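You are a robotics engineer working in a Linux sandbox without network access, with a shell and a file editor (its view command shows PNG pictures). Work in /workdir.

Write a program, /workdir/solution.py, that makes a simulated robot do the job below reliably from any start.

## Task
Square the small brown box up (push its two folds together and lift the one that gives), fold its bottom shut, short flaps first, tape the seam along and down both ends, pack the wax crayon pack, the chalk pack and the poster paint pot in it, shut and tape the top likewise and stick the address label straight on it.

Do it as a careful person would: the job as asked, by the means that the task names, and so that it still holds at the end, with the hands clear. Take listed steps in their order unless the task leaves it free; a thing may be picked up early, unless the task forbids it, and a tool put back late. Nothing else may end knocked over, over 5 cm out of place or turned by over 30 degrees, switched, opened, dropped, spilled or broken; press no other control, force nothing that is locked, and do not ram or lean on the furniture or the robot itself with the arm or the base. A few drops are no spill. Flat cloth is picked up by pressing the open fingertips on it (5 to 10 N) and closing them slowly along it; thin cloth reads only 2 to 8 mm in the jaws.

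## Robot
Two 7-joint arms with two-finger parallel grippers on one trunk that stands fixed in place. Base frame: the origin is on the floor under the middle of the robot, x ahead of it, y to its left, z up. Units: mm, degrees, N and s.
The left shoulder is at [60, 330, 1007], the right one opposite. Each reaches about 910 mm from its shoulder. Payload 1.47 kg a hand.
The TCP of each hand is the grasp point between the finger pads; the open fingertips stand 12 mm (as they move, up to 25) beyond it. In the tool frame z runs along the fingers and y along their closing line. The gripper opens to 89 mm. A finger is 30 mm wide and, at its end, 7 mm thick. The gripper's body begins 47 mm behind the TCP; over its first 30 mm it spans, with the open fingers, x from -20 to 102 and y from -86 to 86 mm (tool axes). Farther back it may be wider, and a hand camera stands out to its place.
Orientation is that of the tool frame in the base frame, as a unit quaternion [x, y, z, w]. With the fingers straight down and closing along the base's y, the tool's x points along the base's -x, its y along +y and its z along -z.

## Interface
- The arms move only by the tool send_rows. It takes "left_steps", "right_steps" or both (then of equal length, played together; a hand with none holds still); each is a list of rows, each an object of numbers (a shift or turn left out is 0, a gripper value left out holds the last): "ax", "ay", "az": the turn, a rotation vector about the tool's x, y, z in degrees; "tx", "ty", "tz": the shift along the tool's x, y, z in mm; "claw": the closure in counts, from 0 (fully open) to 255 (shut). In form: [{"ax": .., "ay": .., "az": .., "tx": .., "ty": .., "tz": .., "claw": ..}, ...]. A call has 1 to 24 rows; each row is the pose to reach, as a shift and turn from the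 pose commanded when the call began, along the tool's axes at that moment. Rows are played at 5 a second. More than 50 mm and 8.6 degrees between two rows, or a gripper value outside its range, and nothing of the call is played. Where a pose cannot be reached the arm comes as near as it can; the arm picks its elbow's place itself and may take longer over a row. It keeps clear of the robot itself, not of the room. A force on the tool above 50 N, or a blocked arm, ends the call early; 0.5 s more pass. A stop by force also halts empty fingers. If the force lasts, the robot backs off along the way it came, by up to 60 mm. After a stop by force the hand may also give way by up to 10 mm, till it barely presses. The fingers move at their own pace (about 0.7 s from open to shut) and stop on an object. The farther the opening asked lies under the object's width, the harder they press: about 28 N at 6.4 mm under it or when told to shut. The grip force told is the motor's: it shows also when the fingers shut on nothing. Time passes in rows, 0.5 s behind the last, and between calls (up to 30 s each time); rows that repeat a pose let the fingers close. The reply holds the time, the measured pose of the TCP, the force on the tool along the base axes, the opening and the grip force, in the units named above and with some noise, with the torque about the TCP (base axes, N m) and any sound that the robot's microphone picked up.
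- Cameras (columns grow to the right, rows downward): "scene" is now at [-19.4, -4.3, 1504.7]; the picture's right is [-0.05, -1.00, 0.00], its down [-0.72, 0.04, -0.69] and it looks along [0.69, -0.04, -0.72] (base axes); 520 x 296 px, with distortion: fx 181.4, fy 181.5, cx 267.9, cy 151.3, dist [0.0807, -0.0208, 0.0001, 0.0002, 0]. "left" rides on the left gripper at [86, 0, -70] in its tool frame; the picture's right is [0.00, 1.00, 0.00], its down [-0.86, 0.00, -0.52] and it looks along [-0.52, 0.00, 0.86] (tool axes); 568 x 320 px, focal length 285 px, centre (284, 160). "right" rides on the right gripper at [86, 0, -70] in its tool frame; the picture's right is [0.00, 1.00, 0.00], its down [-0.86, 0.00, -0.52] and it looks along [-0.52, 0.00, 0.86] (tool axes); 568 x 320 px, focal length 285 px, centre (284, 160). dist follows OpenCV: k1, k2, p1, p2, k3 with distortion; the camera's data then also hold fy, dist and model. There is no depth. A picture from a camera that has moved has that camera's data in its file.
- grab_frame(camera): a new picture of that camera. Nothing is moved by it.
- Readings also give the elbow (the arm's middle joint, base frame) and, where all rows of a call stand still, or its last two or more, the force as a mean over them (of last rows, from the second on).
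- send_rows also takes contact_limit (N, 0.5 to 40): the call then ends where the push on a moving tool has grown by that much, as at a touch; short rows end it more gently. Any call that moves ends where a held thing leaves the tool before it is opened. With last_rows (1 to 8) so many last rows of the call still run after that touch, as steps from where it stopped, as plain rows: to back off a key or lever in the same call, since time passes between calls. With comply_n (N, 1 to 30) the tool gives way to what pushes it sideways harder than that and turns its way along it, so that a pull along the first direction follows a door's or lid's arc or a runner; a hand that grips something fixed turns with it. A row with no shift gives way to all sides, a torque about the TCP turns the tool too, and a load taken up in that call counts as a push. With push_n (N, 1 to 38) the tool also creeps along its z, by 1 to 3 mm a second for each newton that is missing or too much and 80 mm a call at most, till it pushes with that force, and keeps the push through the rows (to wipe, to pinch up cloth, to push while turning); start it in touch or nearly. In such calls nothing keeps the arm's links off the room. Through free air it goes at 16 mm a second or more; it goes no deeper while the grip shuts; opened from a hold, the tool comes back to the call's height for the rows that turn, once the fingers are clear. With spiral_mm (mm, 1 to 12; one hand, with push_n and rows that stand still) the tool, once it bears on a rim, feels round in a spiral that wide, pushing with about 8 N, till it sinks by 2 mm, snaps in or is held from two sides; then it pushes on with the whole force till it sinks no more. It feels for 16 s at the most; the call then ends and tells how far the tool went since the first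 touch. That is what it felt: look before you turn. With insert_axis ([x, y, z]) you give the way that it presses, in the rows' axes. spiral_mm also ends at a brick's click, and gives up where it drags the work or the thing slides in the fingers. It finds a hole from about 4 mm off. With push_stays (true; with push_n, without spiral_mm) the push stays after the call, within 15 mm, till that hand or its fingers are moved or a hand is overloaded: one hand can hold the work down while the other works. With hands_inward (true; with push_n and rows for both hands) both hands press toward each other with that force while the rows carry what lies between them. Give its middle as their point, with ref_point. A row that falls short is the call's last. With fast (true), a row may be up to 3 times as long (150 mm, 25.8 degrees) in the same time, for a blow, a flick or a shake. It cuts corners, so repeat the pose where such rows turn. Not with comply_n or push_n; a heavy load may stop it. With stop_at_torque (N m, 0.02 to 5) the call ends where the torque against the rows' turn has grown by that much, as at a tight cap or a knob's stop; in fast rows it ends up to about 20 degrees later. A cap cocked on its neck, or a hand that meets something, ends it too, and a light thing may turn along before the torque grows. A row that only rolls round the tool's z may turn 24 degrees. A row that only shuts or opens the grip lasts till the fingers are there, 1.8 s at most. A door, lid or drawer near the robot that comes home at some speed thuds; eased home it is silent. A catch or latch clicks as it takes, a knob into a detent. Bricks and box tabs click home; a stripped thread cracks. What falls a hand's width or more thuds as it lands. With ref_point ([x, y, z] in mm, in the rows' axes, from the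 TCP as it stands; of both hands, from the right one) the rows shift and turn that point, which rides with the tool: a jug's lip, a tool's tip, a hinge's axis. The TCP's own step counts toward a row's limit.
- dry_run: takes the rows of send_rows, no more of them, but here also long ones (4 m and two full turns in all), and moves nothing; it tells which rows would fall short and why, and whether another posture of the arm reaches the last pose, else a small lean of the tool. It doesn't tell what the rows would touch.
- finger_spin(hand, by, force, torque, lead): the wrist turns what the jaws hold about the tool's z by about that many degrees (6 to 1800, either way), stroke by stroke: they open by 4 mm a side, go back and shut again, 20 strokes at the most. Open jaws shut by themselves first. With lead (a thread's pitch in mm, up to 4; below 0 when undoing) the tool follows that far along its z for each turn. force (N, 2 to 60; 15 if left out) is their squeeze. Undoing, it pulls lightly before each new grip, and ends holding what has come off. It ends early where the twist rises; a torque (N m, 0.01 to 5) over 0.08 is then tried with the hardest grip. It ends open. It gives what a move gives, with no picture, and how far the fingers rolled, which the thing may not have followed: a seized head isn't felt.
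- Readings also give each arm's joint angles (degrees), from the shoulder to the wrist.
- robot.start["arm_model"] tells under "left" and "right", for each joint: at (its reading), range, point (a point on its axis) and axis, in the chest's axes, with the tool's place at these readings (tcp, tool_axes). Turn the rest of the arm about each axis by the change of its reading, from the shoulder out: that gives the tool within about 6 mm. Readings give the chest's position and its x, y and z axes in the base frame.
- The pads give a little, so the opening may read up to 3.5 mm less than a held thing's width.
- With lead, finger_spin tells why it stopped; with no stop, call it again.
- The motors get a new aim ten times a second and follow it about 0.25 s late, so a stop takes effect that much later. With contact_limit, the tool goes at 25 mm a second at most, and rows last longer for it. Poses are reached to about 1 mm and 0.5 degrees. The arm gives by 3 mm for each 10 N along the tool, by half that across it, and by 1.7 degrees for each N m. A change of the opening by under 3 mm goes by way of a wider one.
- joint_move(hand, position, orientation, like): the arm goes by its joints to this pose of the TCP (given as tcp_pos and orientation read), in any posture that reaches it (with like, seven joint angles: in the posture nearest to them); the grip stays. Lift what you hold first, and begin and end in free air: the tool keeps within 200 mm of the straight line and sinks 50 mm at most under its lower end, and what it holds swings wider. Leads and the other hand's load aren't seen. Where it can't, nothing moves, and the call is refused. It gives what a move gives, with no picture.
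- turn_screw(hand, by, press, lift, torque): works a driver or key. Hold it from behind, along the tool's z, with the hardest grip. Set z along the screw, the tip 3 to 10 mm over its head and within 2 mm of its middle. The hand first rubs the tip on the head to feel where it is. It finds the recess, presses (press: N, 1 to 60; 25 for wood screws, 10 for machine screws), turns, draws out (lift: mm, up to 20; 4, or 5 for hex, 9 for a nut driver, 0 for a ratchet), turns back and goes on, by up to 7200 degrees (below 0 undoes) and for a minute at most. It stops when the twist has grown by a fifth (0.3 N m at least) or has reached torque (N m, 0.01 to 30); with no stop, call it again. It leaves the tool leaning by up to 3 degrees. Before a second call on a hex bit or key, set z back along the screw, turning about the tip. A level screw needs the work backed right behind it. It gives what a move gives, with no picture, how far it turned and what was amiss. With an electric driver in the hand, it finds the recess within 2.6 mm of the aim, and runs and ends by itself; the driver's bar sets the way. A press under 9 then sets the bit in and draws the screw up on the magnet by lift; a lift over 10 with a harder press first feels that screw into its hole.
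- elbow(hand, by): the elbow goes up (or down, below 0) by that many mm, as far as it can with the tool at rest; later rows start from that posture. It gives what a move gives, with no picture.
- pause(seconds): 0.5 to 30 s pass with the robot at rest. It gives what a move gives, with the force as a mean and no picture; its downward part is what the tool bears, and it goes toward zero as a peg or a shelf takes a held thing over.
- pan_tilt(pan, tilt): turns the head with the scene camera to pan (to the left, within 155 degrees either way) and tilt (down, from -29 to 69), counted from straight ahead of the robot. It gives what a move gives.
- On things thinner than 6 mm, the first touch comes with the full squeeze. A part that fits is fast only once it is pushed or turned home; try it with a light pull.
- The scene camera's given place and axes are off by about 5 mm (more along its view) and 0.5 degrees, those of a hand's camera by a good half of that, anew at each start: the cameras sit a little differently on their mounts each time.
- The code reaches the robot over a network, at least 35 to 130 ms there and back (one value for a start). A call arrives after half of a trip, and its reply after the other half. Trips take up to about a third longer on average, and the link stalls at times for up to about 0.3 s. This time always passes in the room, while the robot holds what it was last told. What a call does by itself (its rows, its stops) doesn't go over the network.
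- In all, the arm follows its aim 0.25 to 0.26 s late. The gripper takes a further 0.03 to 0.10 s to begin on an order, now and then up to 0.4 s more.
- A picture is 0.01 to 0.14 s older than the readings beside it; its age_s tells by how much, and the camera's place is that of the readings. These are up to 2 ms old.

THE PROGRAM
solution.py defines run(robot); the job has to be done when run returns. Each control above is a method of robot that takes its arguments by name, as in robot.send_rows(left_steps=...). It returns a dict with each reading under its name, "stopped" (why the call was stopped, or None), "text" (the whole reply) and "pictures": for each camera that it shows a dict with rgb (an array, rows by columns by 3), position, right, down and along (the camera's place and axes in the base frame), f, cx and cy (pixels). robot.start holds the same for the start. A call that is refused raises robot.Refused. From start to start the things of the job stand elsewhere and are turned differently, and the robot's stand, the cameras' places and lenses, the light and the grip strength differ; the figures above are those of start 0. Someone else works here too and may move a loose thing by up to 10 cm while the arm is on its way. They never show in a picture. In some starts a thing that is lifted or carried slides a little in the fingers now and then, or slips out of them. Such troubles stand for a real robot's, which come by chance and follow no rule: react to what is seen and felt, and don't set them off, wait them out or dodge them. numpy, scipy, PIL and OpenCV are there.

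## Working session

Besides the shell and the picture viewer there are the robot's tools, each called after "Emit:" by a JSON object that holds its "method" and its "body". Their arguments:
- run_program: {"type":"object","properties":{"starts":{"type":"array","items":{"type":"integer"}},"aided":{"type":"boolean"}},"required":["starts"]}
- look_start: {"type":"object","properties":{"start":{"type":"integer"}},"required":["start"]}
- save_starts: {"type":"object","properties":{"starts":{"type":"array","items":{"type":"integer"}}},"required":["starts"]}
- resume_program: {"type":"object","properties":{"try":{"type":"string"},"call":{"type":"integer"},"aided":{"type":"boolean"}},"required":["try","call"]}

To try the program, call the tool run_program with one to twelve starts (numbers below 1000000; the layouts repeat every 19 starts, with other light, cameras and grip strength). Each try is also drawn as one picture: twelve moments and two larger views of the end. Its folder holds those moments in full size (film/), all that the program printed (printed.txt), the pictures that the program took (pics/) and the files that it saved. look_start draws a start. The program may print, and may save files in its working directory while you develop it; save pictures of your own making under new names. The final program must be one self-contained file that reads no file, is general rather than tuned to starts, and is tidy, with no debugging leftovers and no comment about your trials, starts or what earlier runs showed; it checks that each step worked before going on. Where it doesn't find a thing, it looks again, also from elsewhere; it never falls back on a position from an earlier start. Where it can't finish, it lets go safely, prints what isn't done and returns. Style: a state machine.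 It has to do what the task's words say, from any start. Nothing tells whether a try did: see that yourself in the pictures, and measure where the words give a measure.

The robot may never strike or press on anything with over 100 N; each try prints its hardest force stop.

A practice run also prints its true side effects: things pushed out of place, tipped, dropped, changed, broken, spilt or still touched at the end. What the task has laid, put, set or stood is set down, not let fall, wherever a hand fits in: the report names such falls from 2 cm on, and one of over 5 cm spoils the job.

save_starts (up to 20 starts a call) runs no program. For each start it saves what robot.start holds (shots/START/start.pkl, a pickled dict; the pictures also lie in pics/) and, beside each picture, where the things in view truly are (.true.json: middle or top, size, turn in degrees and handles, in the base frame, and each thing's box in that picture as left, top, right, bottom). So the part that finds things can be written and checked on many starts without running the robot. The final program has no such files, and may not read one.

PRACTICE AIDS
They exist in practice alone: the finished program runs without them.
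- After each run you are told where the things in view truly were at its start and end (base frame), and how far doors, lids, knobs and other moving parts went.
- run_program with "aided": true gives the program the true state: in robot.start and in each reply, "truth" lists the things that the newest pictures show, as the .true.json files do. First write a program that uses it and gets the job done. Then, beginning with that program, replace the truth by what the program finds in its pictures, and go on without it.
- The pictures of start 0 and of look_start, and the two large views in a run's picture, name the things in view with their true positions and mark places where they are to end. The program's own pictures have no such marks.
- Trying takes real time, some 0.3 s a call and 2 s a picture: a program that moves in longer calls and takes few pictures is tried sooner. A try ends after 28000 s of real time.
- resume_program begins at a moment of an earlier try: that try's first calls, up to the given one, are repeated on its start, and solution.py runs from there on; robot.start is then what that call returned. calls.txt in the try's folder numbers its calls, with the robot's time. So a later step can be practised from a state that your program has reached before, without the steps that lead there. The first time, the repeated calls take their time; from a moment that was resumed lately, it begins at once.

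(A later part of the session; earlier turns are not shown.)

```bash
cd /workdir && sed -n 1,400p src/d_job.py
```

```text
# ---------------------------------------------------------------- the job

HOME = {"left": Pose(np.array([590.0, 330.0, 1060.0]), upright(0)),
        "right": Pose(np.array([480.0, -470.0, 1070.0]), upright(0))}
LEVEL = Pose(np.array([700.0, 330.0, 1000.0]), upright(0, 80))    # here the left wrist is bent upward
EDGEWISE = Pose(np.array([620.0, 170.0, 980.0]), frame(X, Y))
BY_THE_GUN = Pose(np.array([580.0, -470.0, 1060.0]), upright(-60))
PLAIN_POSTURE = (0, 0, 0, 90, 0, 90, 0)
WINGED_POSTURE = (-40, 14, 43, 89, -9, 81, 3)
PINCH_POSTURE = (45, 0, 0, 143, -100, 80, 52)
GUN_POSTURE = (15, 15, -40, 90, 10, 80, 40)
LABEL_POSTURE = (60, 39, -35, 136, 31, -70, 103)
WORK_X, WORK_Y, WORK_ANGLE = 625.0, (-255.0, -190.0), 53.0   # where both arms get at all of the box
GOODS = (CRAYONS, CHALK, POT)
RECOVERY = {"fetch": "free_hands", "pass_on": "free_hands", "pack": "free_hands", "take_gun": "take_gun"}


class Job:
    """The state machine: each state does one step, checks it and names the next state."""

    def __init__(self, arms, eyes):
        self.arms, self.eyes = arms, eyes
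        self.state = "survey"
        self.tube = self.box = self.gun = self.gun_home = self.gun_grasp = self.grasp = self.work_place = self.mat = None
        self.taped, self.skew = False, 0
        self.things = {}
        self.packed = []
        self.visits, self.setbacks = Counter(), Counter()

    def run(self):
        while self.state:
            self.visits[self.state] += 1
            try:
                need(self.visits[self.state] < 16, "there is no end to it")
                self.state = getattr(self, self.state)()
            except Trouble as trouble:
                print(f"{self.state}: {trouble}")
                self.setbacks[self.state] += 1
                if self.state not in RECOVERY or self.setbacks[self.state] > 3:
                    return self.give_up()
                self.state = RECOVERY[self.state]

    def give_up(self):
        print("Not done:", self.state)

    def free_hands(self):
        arms = self.arms
        for hand in HANDS:
            need(arms.opening(hand) < 2 or hand not in arms.carrying, "a hand is still full")
            arms.grip(hand, 20)
        return "fetch"

    # ---- helpers

    def look(self, *hands):
        return [self.eyes.view(self.arms, hand) for hand in hands]

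    def seek(self, hand, views, guess, extent=(140, 140)):
        """Find a thing in the views or, failing that, with this hand's camera from other places."""
        if found := self.eyes.find(views, guess, extent):
            return found
        start = self.arms.pose(hand)
        eye, angle = at_height(start.p + start.R @ CAMERA_PLACE, 1200), bearing(start.R[:, 1]) + 90
        for shift in (-20 * X, 100 * Y - 40 * X, -100 * Y - 40 * X):
            self.arms.go(hand, within_reach(hand, looking(eye + shift, guess.middle, angle)), gently=True)
            if found := self.eyes.find(self.look(hand), guess, np.add(extent, 40)):
                break
        need(found, f"the {guess.name} is nowhere to be seen")
        self.arms.go(hand, start, gently=True)
        return found

    def go_home(self, hand, by_way_of=()):
        """Take the hand to its rest, and undo the elbow's drift."""
        self.arms.go(hand, [*by_way_of, HOME[hand]])
        self.arms.swing(hand, HOME[hand], PLAIN_POSTURE)

    def box_view(self, hand):
        box = self.box
        if hand == "left":
            return looking(box.point(260, 0, 230), box.point(20, 0, -40), box.angle - 90)
        return looking(box.point(0, -200, 280), box.point(0, 0, -50), box.angle - 180)

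    def observe_box(self, *hands):
        """Take these hands to their views of the box, and measure it anew."""
        self.arms.move(**{hand: self.box_view(hand) for hand in hands}, gently=True,
                       openings=dict.fromkeys(hands, FULL_OPENING))
        self.box = self.seek(hands[-1], self.look(*hands), self.box)
        return self.box

    def obstacles(self, but=None):
        things = [thing for name, thing in self.things.items() if name != but]
        return things + self.gun.blocks() + ([self.box.block()] if self.box else [])

    def room(self, pose, opening, but=None, load=np.empty((0, 3))):
        """How far the hand in this pose, with a load's points, stays from the things around."""
        points = np.vstack([hand_points(opening), load]) @ pose.R.T + pose.p
        return min(thing.distance(points) for thing in self.obstacles(but))

    # ---- states

    def survey(self):
        """Look the table over; views of the flat box from several sides calibrate the hand cameras."""
        arms, eyes = self.arms, self.eyes
        for hand in ("right", "left"):
            arms.swing(hand, HOME[hand], PLAIN_POSTURE)
        arms.move(left=looking([660, 120, 1200], [660, 120, 0], 0), gently=True,
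                  right=looking([660, -400, 1230], [660, -400, 0], 0), openings=dict.fromkeys(HANDS, FULL_OPENING))
        overview = self.look("right", "left")
        arms.go("left", looking([660, 60, 1200], [820, 60, TABLE], 0), gently=True)
        views = overview = overview + self.look("left")
        tube = self.seek("right", overview[:1], Tube(np.array([690, -80, TABLE + 2]), 0), (90, 180))
        for hand, sides in (("right", ((75, 0), (-75, 0))), ("left", ((-70, 270), (80, 270)))):
            for angle, aside in sides:
                view = looking(tube.middle + [-50, aside, 420], tube.middle + aside / 4 * Y, angle)
                arms.go(hand, [arms.pose(hand)._replace(R=upright(0, 20)), within_reach(hand, view)], gently=True)
                views = views + self.look(hand)
            self.go_home(hand)
        mat = eyes.best_fit(overview, Thing(MAT, at_height(tube.middle, TABLE), 0, SIZES[MAT]), (80, 80))[1]
        self.mat, self.tube = eyes.fit(views, [mat, tube], calibrate=True)
        self.work_place = np.array([max(WORK_X, self.mat.foot[0] - 75), np.clip(self.mat.foot[1] + 28, *WORK_Y), self.mat.top[2]])

        beside_mat = Gun(np.array([860, self.mat.foot[1] - 330, TABLE + 29]), 15)
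        self.gun = self.gun_home = self.seek("right", overview[:1], beside_mat, (150, 120))
        for name in (*GOODS, LABEL):
            guess = Thing(name, np.array([730, 130, TABLE + (name == LABEL) * SIZES[FEEDER][2]]), 0, SIZES[name])
            self.things[name] = self.seek("left", overview, guess, (220, 260))
        label = self.things[LABEL]
        self.things[FEEDER] = Thing(FEEDER, at_height(label.foot, TABLE), label.angle, SIZES[FEEDER])
        return "face_box"

    def fold_fingers(self, angle):
        """Both hands' poses, facing this heading, on the mat just outside the flat box's folds."""
        tube = self.tube
        axes, away = turn(Z, angle), heading(tube.angle)
        spare = abs(sin(angle - tube.angle)) * tube.right
        lefts = [touching(tube.fold - 15 * tube.right - 14 * spare + shift * away,
                          axes @ turn(Y, -pitch) @ turn(X, -10) @ upright(0), -Z)
                 for pitch in (28, 34, 40, 46) for shift in (5, -15, 25)]
        rights = [touching(tube.fold + 402 * tube.right + 8 * spare + shift * away,
                           axes @ turn(Y, -pitch) @ turn(X, 2) @ upright(-90), -Z)
                  for pitch in (0, 8, 16, 24) for shift in (-8, -25, 12)]
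        return [max(poses, key=lambda pose: min(self.room(pose, 0), 12, EASY_SPAN + 12 - span(hand, pose.shifted(60 * Z))))
                for hand, poses in zip(HANDS, (lefts, rights))]

    def face_box(self):
        """Hold a hand over each fold of the flat box, and see whether it lies well for squaring up."""
        arms = self.arms
        left, right = self.fold_fingers(np.clip(self.tube.angle, -15, 6))
        arms.move(left=within_reach("left", left.shifted(150 * Z)), gently=True,
                  right=within_reach("right", right.shifted(170 * Z)), openings=dict.fromkeys(HANDS, FULL_OPENING))
        was, self.tube = self.tube, self.seek("right", self.look("right", "left"), self.tube)
        if norm(self.tube.fold - was.fold) > 25:
            return "face_box"
        roomy = min(self.room(pose, 0) for pose in self.fold_fingers(self.tube.angle)) > 5
        return "square_up" if -15 < self.tube.angle < 6 and (roomy or self.visits["straighten"]) else "straighten"

    def meet_folds(self, angle):
        """Stand a finger beside each fold of the flat box, and bring both up to it."""
        arms, tube = self.arms, self.tube
        left, right = self.fold_fingers(angle)
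        left, right = left.shifted(1.5 * Z), right.shifted(6.5 * Z)
        arms.move(left=[within_reach("left", left.shifted(110 * Z)), left.shifted(65 * Z)],
                  right=[within_reach("right", right.shifted(110 * Z)), right.shifted(65 * Z)],
                  openings=dict.fromkeys(HANDS, 0))
        need(not arms.move(left=left, right=right, touch=4), "a finger did not get down beside the box")
        left, right = left.shifted(12 * tube.right), right.shifted(-13 * tube.right)
        arms.move(left=left, right=right, step=6)
        return left, right

    def straighten(self):
        """Turn the flat box, between two fingers, to lie straight in the mat's middle."""
        arms, tube, goal = self.arms, self.tube, Tube(self.mat.top - 15 * X + 187 * heading(87), -3.0)
        left, right = self.meet_folds(goal.angle)

        def carried(pose, squeeze):
            offset = pose.backed(-finger_length(0)).p - tube.middle
            return [fingertips_at(tube.middle + share * (goal.middle - tube.middle) + turn(Z, share * (goal.angle - tube.angle))
                                  @ (offset + share * squeeze * tube.right), pose.R) for share in np.linspace(0, 1, 9)]

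        skew = abs(sin(goal.angle - tube.angle))
        arms.move(left=carried(left, 14 * skew), right=carried(right.shifted(-14 * tube.right), -8 * skew), step=10, loaded=True)
        apart = {"left": -12 * goal.right, "right": 14 * goal.right}
        arms.move(**{hand: [arms.pose(hand).shifted(apart[hand] + up * Z) for up in (1, 60)] for hand in HANDS}, step=20)
        self.tube = goal
        return "face_box"

    def square_up(self):
        """Push the two folds of the flat box together and lift the right one, which gives."""
        arms = self.arms
        left, right = self.meet_folds(self.tube.angle)
        tube = self.tube

        def lifted(angle, squeeze, higher=0):
            return right.shifted((150 * sin(angle) + higher) * Z - (150 * (1 - cos(angle)) + squeeze) * tube.right)

        arms.move(left=left.shifted(-1.7 * Z), right=right)     # any higher, and the fold would lock
        arms.go("right", lifted(0, 26), step=8, loaded=True)
        push = arms.force("right") @ tube.right
        need(push > 6, "the folds slipped from the fingers")
        firm = np.clip(26 * (28 + 3 * self.setbacks["square_up"]) / push, 35, 70)
        arms.go("right", lifted(0, firm), step=5, loaded=True)
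        arms.go("right", lifted(12, firm), step=3, loaded=True)
        arms.go("right", [lifted(20, 0.75 * firm, -3), lifted(30, 0.55 * firm, -3), lifted(45, 24, -4)], step=8, loaded=True)
        if arms.force("right") @ tube.right > 19:
            arms.go("right", [lifted(30, 24), lifted(0, 20), lifted(0, -8)], step=6, loaded=True)
            raise Trouble("the fold did not give")
        for arcs, seconds in (([(60, 24, -5), (76, 24, -5)], 8), ([(62, 9, 3), (50, -5, 5), (40, -22, 5)], 4)):
            arms.go("right", [lifted(*arc) for arc in arcs], step=10, loaded=True)
            arms.rest(seconds)
        arms.move(left=left.shifted(-10 * tube.right + 50 * Z), step=20,
                  right=arms.pose("right").shifted(20 * tube.right + 80 * Z))
        arms.move(left=[arms.pose("left").backed(130), HOME["left"]], openings=dict.fromkeys(HANDS, FULL_OPENING),
                  right=[arms.pose("right").at_height(1000),
                         view_from_above("right", tube.middle - 30 * tube.right, 450, tube.angle)], gently=True)
        self.tube = self.seek("right", self.look("right"), replace(tube, opened=44.0))
        need(self.tube.opened > 25, "the box stayed flat")
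        return "stand_up"

    @staticmethod
    def tube_section(opened):
        """The corners of the box's section and the pinch of its upper flap, from its left fold."""
        wall = np.array([0, -150 * cos(opened), 150 * sin(opened)])
        corners = np.array([0 * Y, -224 * Y, wall, wall - 224 * Y])
        R = np.column_stack([-Y, -Z, X]) @ turn(Y, 30) @ turn(Z, 180)
        return corners, Pose(wall + [10 - TUBE / 2, -70, CARD / 2], R)

    def stand_up(self):
        """Bend the box past square so that it stays open, and stand it with its bottom up."""
        arms, tube = self.arms, self.tube

        def holding(fold, axes, opened):
            pinch = self.tube_section(opened)[1]
            return Pose(fold + axes @ pinch.p, axes @ pinch.R)

        start = tube.fold + CARD * Z
        pinch = holding(start, turn(Z, tube.angle), tube.opened)
        arms.go("right", HOME["right"])
        arms.swing("right", Pose(np.array([520.0, -220.0, 1020.0]), self.tube_section(0)[1].R), PINCH_POSTURE)
        arms.go("right", pinch.backed(70), 46, gently=True)
        arms.go("right", pinch, step=20)
        need(1.5 < arms.grip("right", 0) < 7, "the fingers missed the flap")
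        arms.carrying.add("right")
        fold = np.array([660, tube.middle[1] + 40, start[2] + 1])
        arms.go("right", [holding(start + share * (fold - start) + 2 * Z,
                                  turn(Z, tube.angle * (1 - share)) @ turn(X, -64 * share), tube.opened)
                          for share in np.linspace(0, 1, 9)[1:]], step=20, swing=5)
        bends = [holding(fold - 2 * Z, turn(X, -roll), opened)
                 for opened, roll in ((60, 58), (79, 48), (100, 37), (118, 27), (133, 18))]
        arms.go("right", bends, step=12, swing=5, loaded=True)
        arms.rest(25)                   # the creases take a set only in time
        arms.go("right", bends[3:0:-1], step=12, swing=5, loaded=True)

        corners = self.tube_section(79)[0]
        middle = corners.mean(axis=0)
        corners = np.vstack([corners + TUBE / 2 * X, corners - TUBE / 2 * X]) - middle
        start = fold + turn(X, -48) @ middle

        def carried(share, height):
            axes = turn(Z, WORK_ANGLE * share) @ turn(Y, 90 * share) @ turn(X, -48 * (1 - share))
            z = self.work_place[2] + height - (corners @ axes.T)[:, 2].min()
            return holding(at_height(start + share * (self.work_place - start), z) - axes @ middle, axes, 79)

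        arms.go("right", [carried(share, 30) for share in np.linspace(0, 1, 11)] + [carried(1, 12)], step=20, swing=5)
        need(arms.go("right", carried(1, -10), touch=3), "the box did not come to stand")
        arms.grip("right", 40)
        arms.go("right", arms.pose("right").backed(65), step=20)
        aside = np.array([440.0, -560.0, 1080.0])
        arms.go("right", [arms.pose("right").shifted(40 * Z - 40 * X), arms.pose("right")._replace(p=aside)])
        arms.swing("right", Pose(aside, upright(-90)), PLAIN_POSTURE)
        self.box = Box(self.work_place, WORK_ANGLE, bottom_up=True, shear=-11.0)
        return "fold_short_flaps"

    def fold_short_flaps(self):
        """Push both short flaps in at once; the open right hand then holds both down."""
        arms = self.arms
        self.go_home("left")
        arms.swing("left", HOME["left"], WINGED_POSTURE)
        arms.lower_elbow("left", 1190)          # or the wrist would lock straight at the near end
        box = self.observe_box(*HANDS)

        def pushing(flap, folded, radius, offset, lean):
            stage = replace(box, shear=box.shear * np.clip(1 - folded / 50, 0, 1))
            point, _, into = stage.on_flap(flap, max(folded, box.flaps[flap] - 16), radius, offset)
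            return touching(point, box.leaning(lean, 0, -box.along if flap == "near" else -box.across), into)

        # The two pushes are offset so that they square the box too.
        left = [pushing("near", folded, radius, -20, 62) for folded, radius in
                ((-90, 56), (10, 56), (30, 56), (50, 55), (70, 54), (85, 52), (102, 50))]
        right = [reachable("right", (pushing("far", folded, radius, 5, lean) for lean in range(least, 30, 2)))
                 for folded, radius, least in
                 ((-90, 56, 8), (10, 56, 8), (30, 57, 4), (50, 58, 0), (70, 59, 0), (83, 60, 0), (92, 60, 0))]
        arms.move(left=left[0].backed(45), right=within_reach("right", right[0].shifted(55 * Z)),
                  openings=dict.fromkeys(HANDS, 0))
        arms.move(left=left[0], right=[right[0].shifted(25 * Z), right[0]], step=20)
        need(not arms.move(left=left[1:], right=right[1:], step=8, touch=20), "a short flap jammed")
        need(min(arms.force(hand)[2] for hand in HANDS) > 0.5, "a short flap slipped from the finger")
        left, right = pushing("near", 102, 50, 15, 62), pushing("far", 92, 60, -36, 0)
        arms.move(left=left, right=right, step=8, loaded=True)
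        R, openings = right.R, np.linspace(0, FULL_OPENING, 9)[1:]
        arms.go("right", [fingertips_at(box.point(-52 * (1 - opening / FULL_OPENING), -36, -6), R, opening)
                          for opening in openings], openings, step=20, loaded=True)
        hold = arms.aim["right"]
        arms.go("left", left.backed(60).shifted(20 * Z), step=15)
        arms.go("right", [hold.shifted(-18 * Z), hold.shifted(-7 * Z)], step=6, loaded=True)
        self.box = replace(box, shear=0.0, flaps={**box.flaps, "far": 97.0, "near": 97.0})
        box = self.observe_box("left")
        need(min(box.flaps["far"], box.flaps["near"]) > 80, "a short flap sprang up")
        return "fold_long_flaps"

    def fold_long_flaps(self):
        """The left hand rolls one long flap over the short ones, the right one folds the other."""
        arms, box = self.arms, self.box

        def rolling(folded, lift=0.0):
            point, out, into = box.on_flap("left", folded, 58, HALF_LENGTH - 16)
            return Pose(point + (CARD / 2 - lift) * into, frame(-box.along * cos(20) - out * sin(20), out))

        def straddling(folded, inward=22.0):
            point = box.on_flap("right", folded, 55)[0]
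            return fingertips_at(point + inward * box.across, upright(box.angle - 90), 44)

        pinch = rolling(box.flaps["left"])
        arms.go("left", pinch.backed(70), 45)
        arms.go("left", pinch, step=25)
        need(1.5 < arms.grip("left", 0) < 7, "the fingers missed the long flap")
        arms.go("left", [rolling(folded) for folded in (15, 30, 45, 60, 75)], step=8, loaded=True)

        start = box.flaps["right"]
        arms.shift("right", 110 * Z - 10 * box.across, step=20)
        arms.go("right", straddling(start, 0).shifted(55 * Z), 44)
        arms.go("right", straddling(start, 0), step=15)
        need(not arms.go("right", [straddling(folded) for folded in (start, 15, 30, 45, 60, 73)], step=8, touch=20),
             "a long flap jammed")
        arms.go("left", rolling(75, 3), 10, loaded=True)
        arms.go("left", rolling(75, 3).backed(60), step=10, loaded=True)
        arms.go("right", straddling(89), step=5, loaded=True)
        arms.press("right", 10)

        hold = fingertips_at(box.point(82, 0, 12), box.leaning(55, 0, -box.along), 50)
        arms.go("left", [hold.shifted(40 * Z + 40 * box.along), hold.shifted(25 * Z)], 50)
        arms.go("left", hold.shifted(3 * Z), step=10)
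        arms.press("left", 20)
        arms.shift("right", 60 * Z, step=20)
        self.box = replace(box, flaps=dict.fromkeys(box.flaps, 90.0))
        box = self.observe_box("right")
        need(min(box.flaps.values()) > 82, "the flaps do not lie flat")
        return "take_gun"

    # ---- taping

    def gun_on_box(self, along, up, tilt):
        """The hand's pose for the roller's middle over the seam, the gun tilted forward."""
        box = self.box
        ahead = -Z * cos(tilt) - box.along * sin(tilt)
        axes = np.column_stack([ahead, np.cross(ahead, box.across), -box.across])
        return Pose(box.point(along, 0, up) + axes @ self.gun_grasp.p, axes @ self.gun_grasp.R)

    def gun_raising(self):
        """The hand's way from the lying gun to the gun on edge in free air beside the box.

        Lifted flat, the gun would sag in the fingers; so it is set on edge right over the table.
        """
        gun, grasp = self.gun, self.gun_grasp
        edge = Gun(np.array([730, self.box.foot[1] - 350, gun.roller[2]]), -15)
        way = [Gun(gun.roller + share * (edge.roller - gun.roller), gun.angle + share * (edge.angle - gun.angle))
               .hand(grasp, 3, 55 * share) for share in np.linspace(0, 1, 7)]
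        return [within_reach("right", pose) for pose in way] + [edge.hand(grasp, 40, 75), edge.hand(grasp, 250, 80)]

    def gun_seat(self):
        """Where the hand's camera sees the red parts of the held gun."""
        return tinted(self.look("right")[0].rgb, "red") > 1.2

    def take_gun(self):
        """Take the tape gun by the front of its handle; if it lies too far off for that, draw it near."""
        arms = self.arms
        if arms.pose("right").p[2] > 900:
            arms.go("right", BY_THE_GUN, FULL_OPENING)
            arms.swing("right", BY_THE_GUN, GUN_POSTURE)
        arms.go("right", view_from_above("right", self.gun.point(-130, 30), 320, self.gun.angle), FULL_OPENING, gently=True)
        for final in (False, True):
            self.gun = self.seek("right", self.look("right"), self.gun)
            tilt = max(gun.tilt_needed() for gun in (self.gun, self.gun_home)[:1 + self.taped])
            self.gun_grasp = Gun.grasp(tilt)
            grasp = self.gun.hand(self.gun_grasp)
            if not final:
                arms.go("right", within_reach("right", grasp.backed(110)), gently=True)
        arms.go("right", grasp.backed(45), 44)
        need(not arms.go("right", grasp, touch=10), "the fingers came down on the gun")
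        need(18 < arms.grip("right", 0) < 26, "the fingers missed the gun's handle")
        arms.carrying.add("right")
        if self.taped or tilt != WORKING_TILT:
            return "lay_gun"
        seat = self.gun_seat()
        arms.go("right", self.gun_raising(), step=20, swing=4)
        log("EXP seat", (seat ^ self.gun_seat()).sum() / seat.sum())
        return "tape"

    def roller_place(self):
```

```bash
cd /workdir && sed -n 400,740p src/d_job.py
```

```text
    def roller_place(self):
        """Where the roller is, along the seam and over the box's upper face."""
        pose = self.arms.pose("right")
        offset = pose.p - pose.R @ self.gun_grasp.R.T @ self.gun_grasp.p - self.box.point()
        return offset @ self.box.along, offset[2]

    def tape(self):
        """Run the tape up the far end, along the seam and down the near end, and cut it.

        The fingers bear little torque, so the gun always points about the way that it presses.
        """
        arms, at, box = self.arms, self.gun_on_box, self.box
        end, low = HALF_LENGTH + CARD / 2 + ROLLER, -52 if box.bottom_up else -43
        lean = next((lean for lean in range(-60, -30) if span("right", at(-137, low, lean)) < EASY_SPAN + 8), -30)
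        arms.go("right", [at(-150, 50, -25), at(-137, 10, lean)], step=25, swing=6, gently=True)
        need(not arms.go("right", at(-137, low, lean), touch=4), "the gun did not get down the far end")
        need(arms.go("right", at(-112, low, lean), touch=2, step=2), "the roller did not meet the box")
        self.gun_grasp = self.gun_grasp.shifted((end + self.roller_place()[0]) / sin(-lean) * X)
        arms.heard.clear()
        arms.go("right", [at(6.5 - end, low, lean)] * 4 + [at(8 - end, 0, lean)], step=3, loaded=True)
        arms.go("right", [at(-end - 4, 3, lean), at(-end, 16, -35), at(-108, 19, -5)], step=5, loaded=True)
        need(arms.go("right", at(-108, -2, -5), touch=2.5, step=2), "the roller did not meet the seam")
        self.gun_grasp = self.gun_grasp.shifted((ROLLER - self.roller_place()[1]) * X)
        arms.go("right", [at(-108, ROLLER, -5)] * 4 + [at(0, ROLLER, -5)], step=6, push=-7 * Z)
        need("rip" in arms.heard, "the tape did not take on the box")

        hold = touching(box.point(25, 58), box.leaning(35, 30, heading(box.angle - 56)), -Z)
        arms.shift("left", 30 * Z, step=15)
        arms.go("left", [hold.shifted(45 * Z + 70 * box.along + 20 * box.across), hold.shifted(25 * Z)], 0)
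        arms.go("left", hold.shifted(4 * Z), step=10)
        arms.press("left", 20)

        arms.go("right", [at(40, ROLLER, 10), at(70, ROLLER, 20), at(112, ROLLER, 28)], step=6, push=-7 * Z)
        arms.go("right", [at(end - 6, 20, 50), at(end + 6, 8, 75), at(end + 7, -6, 85)], step=5)
        need(arms.go("right", at(end - 14, -6, 85), touch=2, step=2), "the roller did not meet the near end")
        end = self.roller_place()[0]
        arms.go("right", [at(end - 6, -6, 85)] * 6 + [at(end - 6, -56, 85)], step=3, loaded=True)
        arms.heard.clear()
        arms.go("right", at(end + 1, -56, 85), loaded=True)
        for tilt in (55, 48, 44, 40, 36, 32, 28):
            blade = 26.1 * cos(tilt) - 11.3 * sin(tilt)
            arms.go("right", at(end - 2 + max(0, blade - ROLLER), -56, tilt), step=8, swing=3, loaded=True)
            if "snap" in arms.heard:
                break
        arms.go("right", at(152, -56, tilt), step=6, loaded=True)
        arms.go("right", [at(165, 40, 30), at(0, 80, 10)], step=20)
        need("snap" in arms.heard, "the tape was not cut")
        arms.shift("left", 50 * Z + 10 * box.across, step=15)
        self.taped = True
        return "lay_gun"

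    def lay_gun(self):
        """Lay the gun in its place or, if that takes another grasp, as near to it as this one reaches."""
        arms, grasp = self.arms, self.gun_grasp
        spot = self.gun_home.hand(grasp if self.taped else Gun.grasp(WORKING_TILT)).backed(45)
        self.gun = replace(self.gun_home, roller=self.gun_home.roller + within_reach("right", spot, 4).p - spot.p)
        if arms.pose("right").p[2] > 900:
            arms.go("right", self.gun_raising()[::-1], step=20, swing=4)
        else:
            arms.go("right", [arms.pose("right").shifted(4 * Z), self.gun.hand(grasp, 4)], step=10, swing=3)
        need(arms.go("right", self.gun.hand(grasp, -14), touch=6), "the gun did not come to rest")
        arms.grip("right", 44)
        arms.go("right", [arms.pose("right").backed(45), within_reach("right", arms.pose("right").backed(90))])
        astray = norm(self.gun.roller - self.gun_home.roller) > 30
        if not self.taped or astray and not self.box.bottom_up:
            return "take_gun"
        arms.go("right", BY_THE_GUN)
        return "check_tape"

    def check_tape(self):
        box = self.observe_box(*HANDS)
        self.arms.go("right", reachable("right", (looking(box.point(along, -190, 130), box.point(-70, 0, -30), box.angle - 160)
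                                                  for along in range(-260, -150, 10))), gently=True)
        self.look("right")
        self.arms.go("right", self.box_view("right"))
        self.go_home("left")
        return "turn_over" if box.bottom_up else "take_label"

    def turn_over(self):
        """Pinch one of the flaps that the box stands on, and turn the box onto its bottom."""
        arms, box = self.arms, self.box
        goal = Box(self.work_place, WORK_ANGLE, bottom_up=False)

        def turned(angle):
            share = np.clip((angle - 30) / 120, 0, 1)
            R = turn(Z, share * (goal.angle - box.angle)) @ turn(box.along, angle)
            middle = box.foot + share * (goal.foot - box.foot) + (90 + 45 * np.sqrt(abs(sin(angle)))) * Z
            return Pose(middle + R @ (100 * box.along - HALF_WIDTH * box.across - 71 * Z), R @ frame(-box.along, Z))

        def clear_of(pose):
            return Pose(pose.backed(80).p + 110 * Z, turn(box.across, 25) @ pose.R)

        pinch = turned(0)
        hold = fingertips_at(box.point(-10), upright(box.angle - 180), FULL_OPENING)
        aside = Pose(np.array([540.0, 40.0, 1000.0]), upright(-35, 80))
        arms.go("left", [LEVEL, aside, clear_of(pinch)], 26)
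        arms.go("right", [hold.shifted(60 * Z), hold.shifted(3 * Z)], step=25)
        free = arms.pose("right")
        arms.press("right", 22)
        drag = (arms.pose("right").p - free.p) @ box.across
        arms.go("right", arms.aim["right"].shifted(-1.2 * drag * box.across), loaded=True)
        arms.go("left", [pinch.backed(55), pinch.backed(42)], step=25)
        for sway in (2, -2, 4, -4, 0):
            if not arms.go("left", pinch, step=5, touch=9):
                break
            steady = arms.aim["right"]          # swaying the box frees the short flap, which has to give way
            arms.go("right", [steady.shifted(sway * box.across), steady], step=1, loaded=True)
        else:
            raise Trouble("the fingers did not get round the flap")
        need(1.5 < arms.grip("left", 0) < 7, "the fingers missed the flap")
        arms.carrying.add("left")
        arms.shift("right", 30 * Z, step=20)
        arms.go("right", Pose(HOME["right"].p + [60, -40, 0], upright(-80)))
        arms.go("left", [turned(angle) for angle in (2, 6, *range(15, 166, 15), 172)], step=15)
        arms.go("left", turned(180).shifted(12 * Z), step=8)
        need(arms.go("left", turned(180).shifted(-14 * Z), touch=6), "the box did not come to stand")
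        steady = Pose(arms.pose("left").p - 140 * goal.along, goal.leaning(10, 0, -goal.along))
        arms.go("right", [within_reach("right", steady.shifted(110 * Z)), steady.backed(55), steady], 34, step=25)
        need(1.5 < arms.grip("right", 0) < 7, "the fingers missed the flap")
        arms.grip("left", 12)
        arms.go("left", arms.pose("left").backed(55), step=10)
        arms.grip("right", 24)
        arms.go("right", arms.pose("right").backed(60), step=15)
        self.go_home("left", [clear_of(turned(180)), Pose(aside.p + [20, 80, 30], aside.R @ turn(Z, -90)), LEVEL])
        self.box, self.taped = replace(goal, flaps={**goal.flaps, "near": 17.0}), False
        self.observe_box("right")
        return "spread_flaps"

    def spread_flaps(self):
        """Open the hand inside the box, which bends the long flaps out of its way."""
        arms, box = self.arms, self.box

        def inside(up):
            return Pose(box.point(15, 0, up), upright(box.angle - 90))

        arms.go("right", inside(130), 20)
        need(not arms.go("right", inside(-25), touch=5), "the hand did not get into the box")
        for opening, up in ((55, -29), (68, -35), (80, -41), (FULL_OPENING, -47)):
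            arms.go("right", inside(up), opening, loaded=True)
        arms.grip("right", 20)
        arms.go("right", inside(140))
        self.observe_box("right")
        return "fetch"

    # ---- packing

    def grasps(self, good, hand):
        """The ways in which the hand can take the good, best first, each as (room, pose)."""
        angles = np.arange(0, 360, 15) if good.name == POT else good.angle + np.array([0, 180])
        ahead = bearing(good.foot - SHOULDERS[hand])
        ways = []
        for angle, tilt in itertools.product(angles, (0,) if hand == "right" else (0, 15, -15, 30, -30, 45)):
            twist = abs(wrap(angle - ahead))
            lowest = good.foot[2] + 5 + 24 * cos(tilt) + 15 * abs(sin(tilt))
            pose = Pose(at_height(good.foot, max(lowest, good.top[2] - 2)), upright(angle, tilt))
            if hand == "right" and good.name != POT:
                pose = pose.shifted(25 * heading(angle)).at_height(max(pose.p[2], good.foot[2] + 33))
            if twist < 130 and max(span(hand, pose), span(hand, pose.backed(80))) < EASY_SPAN + 6:
                room = min(self.room(pose.backed(back), good.size[1] + 22, good.name) for back in (0, 40))
                ways.append((min(room, 20) - 0.15 * abs(tilt) - 0.03 * twist, room, pose))
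        return [(room, pose) for _, room, pose in sorted(ways, key=lambda way: -way[0])]

    def best_grasp(self, good):
        """The right hand's grasp if it has one with room enough, else the left hand's."""
        ways = [(hand, *way) for hand in ("right", "left") for way in self.grasps(good, hand)[:1]]
        need(ways, f"the {good.name} is out of reach")
        hand, _, pose = max(ways, key=lambda way: min(way[1], 6))
        return hand, pose

    def outline(self, good, pose):
        """Points on the good in the tool frame of a hand that holds it in this pose."""
        grid = np.array(list(itertools.product(np.linspace(-0.5, 0.5, 5), (-0.5, 0, 0.5), (0, 0.5, 1))))
        return (good.foot + grid * good.size @ turn(Z, good.angle).T - pose.p) @ pose.R

    def turn_hand(self, hand, goal, height):
        """Go to the goal at a safe height, the hand turning by way of straight ahead."""
        start = self.arms.pose(hand)
        ahead = bearing(goal.p - SHOULDERS[hand])
        twists = [wrap(bearing(pose.R[:, 1]) + 90 - ahead) for pose in (start, goal)]
        middle = Pose((start.p + goal.p) / 2, upright(ahead + np.mean(twists)))
        way = [start, middle, goal] if abs(twists[0] - twists[1]) > 90 else [start, goal]
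        way = [within_reach(hand, pose.at_height(max(height, pose.p[2]))) for pose in way]
        self.arms.go(hand, way + [goal], step=35, gently=True)

    def fetch(self):
        """Take up the next good; the left hand passes on what the right one cannot reach."""
        arms = self.arms
        name = GOODS[len(self.packed)]
        for _ in range(4):
            good = self.things[name]
            hand, grasp = self.best_grasp(good)
            if hand == "right" and norm(arms.pose("left").p - HOME["left"].p) > 20:
                self.turn_hand("left", HOME["left"], 900)
                self.go_home("left")
            arms.grip(hand, FULL_OPENING)
            self.turn_hand(hand, within_reach(hand, grasp.backed(110)), 980 if hand == "right" else 900)
            self.things[name] = self.seek(hand, self.look(hand), good)
            good, was = self.things[name], good
            if norm(good.foot - was.foot) < 15 and self.best_grasp(good)[0] == hand:
                break
        else:
            raise Trouble(f"the {name} does not stay in place")
        grasp = min((pose for _, pose in self.grasps(good, hand)), key=lambda pose: norm(grasp.turn_to(pose)))
        arms.go(hand, grasp.backed(45), good.size[1] + 22)
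        need(not arms.go(hand, grasp, touch=8), f"the fingers came down on the {name}")
        need(abs(arms.grip(hand, 0) + 1.5 - good.size[1]) < 5, f"the fingers missed the {name}")
        arms.carrying.add(hand)
        load = self.outline(good, grasp)
        sidesteps = [0 * X] + [45 * heading(angle) for angle in range(90, 271, 45)]
        sidestep = max(sidesteps, key=lambda step: min(12, *(
            self.room(grasp.shifted(step + up * Z), good.size[1], name, load) for up in (10, 35, 60, 85))))
        arms.go(hand, [grasp.shifted(8 * Z), grasp.shifted(sidestep + 10 * Z),
                       within_reach(hand, grasp.shifted(sidestep + 80 * Z))], step=20)
        self.grasp = grasp
        return "pack" if hand == "right" else "pass_on"

    def pass_on(self):
        """The left hand sets its good down on a free spot that the right hand reaches."""
        arms, grasp = self.arms, self.grasp
        good = self.things[GOODS[len(self.packed)]]
        load, choices = self.outline(good, grasp), []
        facing = bearing(grasp.R[:, 1]) + 90
        for x, y, angle in itertools.product((-117, -87, -57), range(-60, 161, 20), range(-90, 61, 30)):
            foot = np.array([self.mat.foot[0] + x, y, good.foot[2]])
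            R = turn(Z, angle - facing)
            pose = Pose(foot + R @ (grasp.p - good.foot), R @ grasp.R)
            if span("left", pose.backed(60)) < EASY_SPAN:
                room = self.room(pose, good.size[1] + 14, good.name, load)
                moved = replace(good, foot=foot, angle=good.angle + angle - facing)
                reach = span("right", Pose(foot + 140 * Z, upright(0)))
                choices.append((min(room, 25) - 0.3 * max(0, reach - 590) - 0.02 * abs(angle), room, pose, moved))
        choices.sort(key=lambda choice: -choice[0])
        spot = next(((pose, moved) for _, room, pose, moved in choices
                     if room > 8 and any(room > 10 for room, _ in self.grasps(moved, "right")[:1])), None)
        need(spot, f"there is no free spot for the {good.name}")
        pose, moved = spot
        self.turn_hand("left", within_reach("left", pose.shifted(100 * Z)), 885)
        arms.go("left", pose.shifted(12 * Z), step=25)
        need(arms.go("left", pose.shifted(-12 * Z), touch=3), f"the {good.name} did not come to rest")
        arms.grip("left", good.size[1] + 14)
        self.things[good.name] = moved
        arms.go("left", arms.pose("left").backed(70), step=25)
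        return "fetch"

    def pack(self):
        """Set the good down in the box: the packs on each other, the pot beside them."""
        arms, box = self.arms, self.box
        good = self.things[GOODS[len(self.packed)]]
        held = self.grasp.p[2] - good.foot[2]
        if good.name == POT:
            R, base, way = upright(box.angle + 60), 0, [(-40, 150), (-47, 60), (-47, 0)]
        else:
            R, way = upright(box.angle - 60), [(-5, 150), (-5, 63), (8, 28), (20, -2)]
            base = sum(SIZES[name][2] for name in self.packed)
        poses = [Pose(box.point(along, 0, up), R) for along, up in way]
        rest = poses[-1].at_height(box.foot[2] + FLOOR + base + held)
        self.turn_hand("right", poses[0], 985)
        arms.go("right", poses[0].shifted(-20 * Z), step=20)
        need(arms.go("right", poses[1:] + [rest.shifted(-10 * Z)], touch=4), f"the {good.name} found no rest")
        need(arms.pose("right").p[2] < rest.p[2] + 26, f"the {good.name} did not go down into the box")
        arms.grip("right", good.size[1] + 5)
        self.packed.append(self.things.pop(good.name).name)
        arms.shift("right", (good.size[2] - held + 32) * Z, step=15)
        arms.grip("right", 20)
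        arms.go("right", poses[::-1], step=25)
        self.turn_hand("right", self.box_view("right"), 985)
        self.observe_box("right")
        return "fetch" if len(self.packed) < len(GOODS) else "fold_short_flaps"

    # ---- the label

    @staticmethod
    def edgewise(point, angle, dip, skew):
        """Fingers one over the other on a sheet that runs along the heading and dips, skew to it."""
        return Pose(point, turn(Z, angle) @ turn(Y, dip) @ turn(Z, skew) @ frame(X, Y))

    def take_label(self):
        """Pinch the label's overhanging end and lift it off the feeder."""
        arms, label = self.arms, self.things[LABEL]
        arms.go("left", view_from_above("left", label.foot, 260, label.angle), gently=True)
        label = self.seek("left", self.look("left"), label)
        self.go_home("left")
        end = label.foot - 82 * heading(label.angle)

        self.skew = next((skew for skew in range(0, -40, -5) if norm(
            self.edgewise(end, label.angle, 15, skew).backed(255).p - SHOULDERS["left"]) < 580), -40)

        def near(back, up, dip):
            return self.edgewise(end - back * heading(label.angle) + up * Z, label.angle, dip, self.skew)

        arms.go("left", [LEVEL, EDGEWISE])
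        arms.swing("left", EDGEWISE, LABEL_POSTURE)
        arms.go("left", [near(70, 150, 0), near(60, 55, 0), near(31, 17, 15)], 20)
        need(not arms.go("left", near(8, 4, 15), touch=8), "the fingers met the feeder")
        arms.grip("left", 0)
        arms.go("left", near(16, 55, 15), step=10)
        arms.go("left", near(60, 190, 0), step=15)
        return "stick_label"

    def stick_label(self):
        """Lay the label along one long flap, from its free end on, and press it down."""
        arms = self.arms
        box = self.observe_box("right")
        way = [self.edgewise(box.point(along, 39, up), box.angle - 90, dip, self.skew) for along, up, dip in
               ((60, 140, 0), (60, 100, 0), (68, 70, 5), (78, 45, 12), (86, 25, 20), (88, 20, 25))]
        arms.move(left=way[0], right=looking(box.point(0, -200, 130), box.point(0, 39, 30), box.angle - 180),
                  step=20, gently=True)
        self.look("right")
        arms.go("left", way[1:], step=6)

        def press(along):
            pose = fingertips_at(box.point(along, 38), upright(box.angle - 180), 70)
            arms.go("right", pose.shifted(45 * Z), 70)
            arms.go("right", pose.shifted(4 * Z), step=15)
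            arms.press("right", 12, rows=6)

        press(-20)
        arms.go("left", way[-1].shifted(4 * Z), 10)
        arms.go("left", way[-1].shifted(4 * Z + 60 * box.along), step=5)
        arms.go("left", way[-1].shifted(60 * Z + 120 * box.along), step=20)
        for along in (35, -38):
            arms.shift("right", 25 * Z, step=20)
            press(along)
        arms.shift("right", 60 * Z, step=20)
        arms.go("left", EDGEWISE)
        self.observe_box("right")
        self.go_home("right")
        return None


def run(robot):
    job = Job(Arms(robot), Eyes())
    job.run()
```

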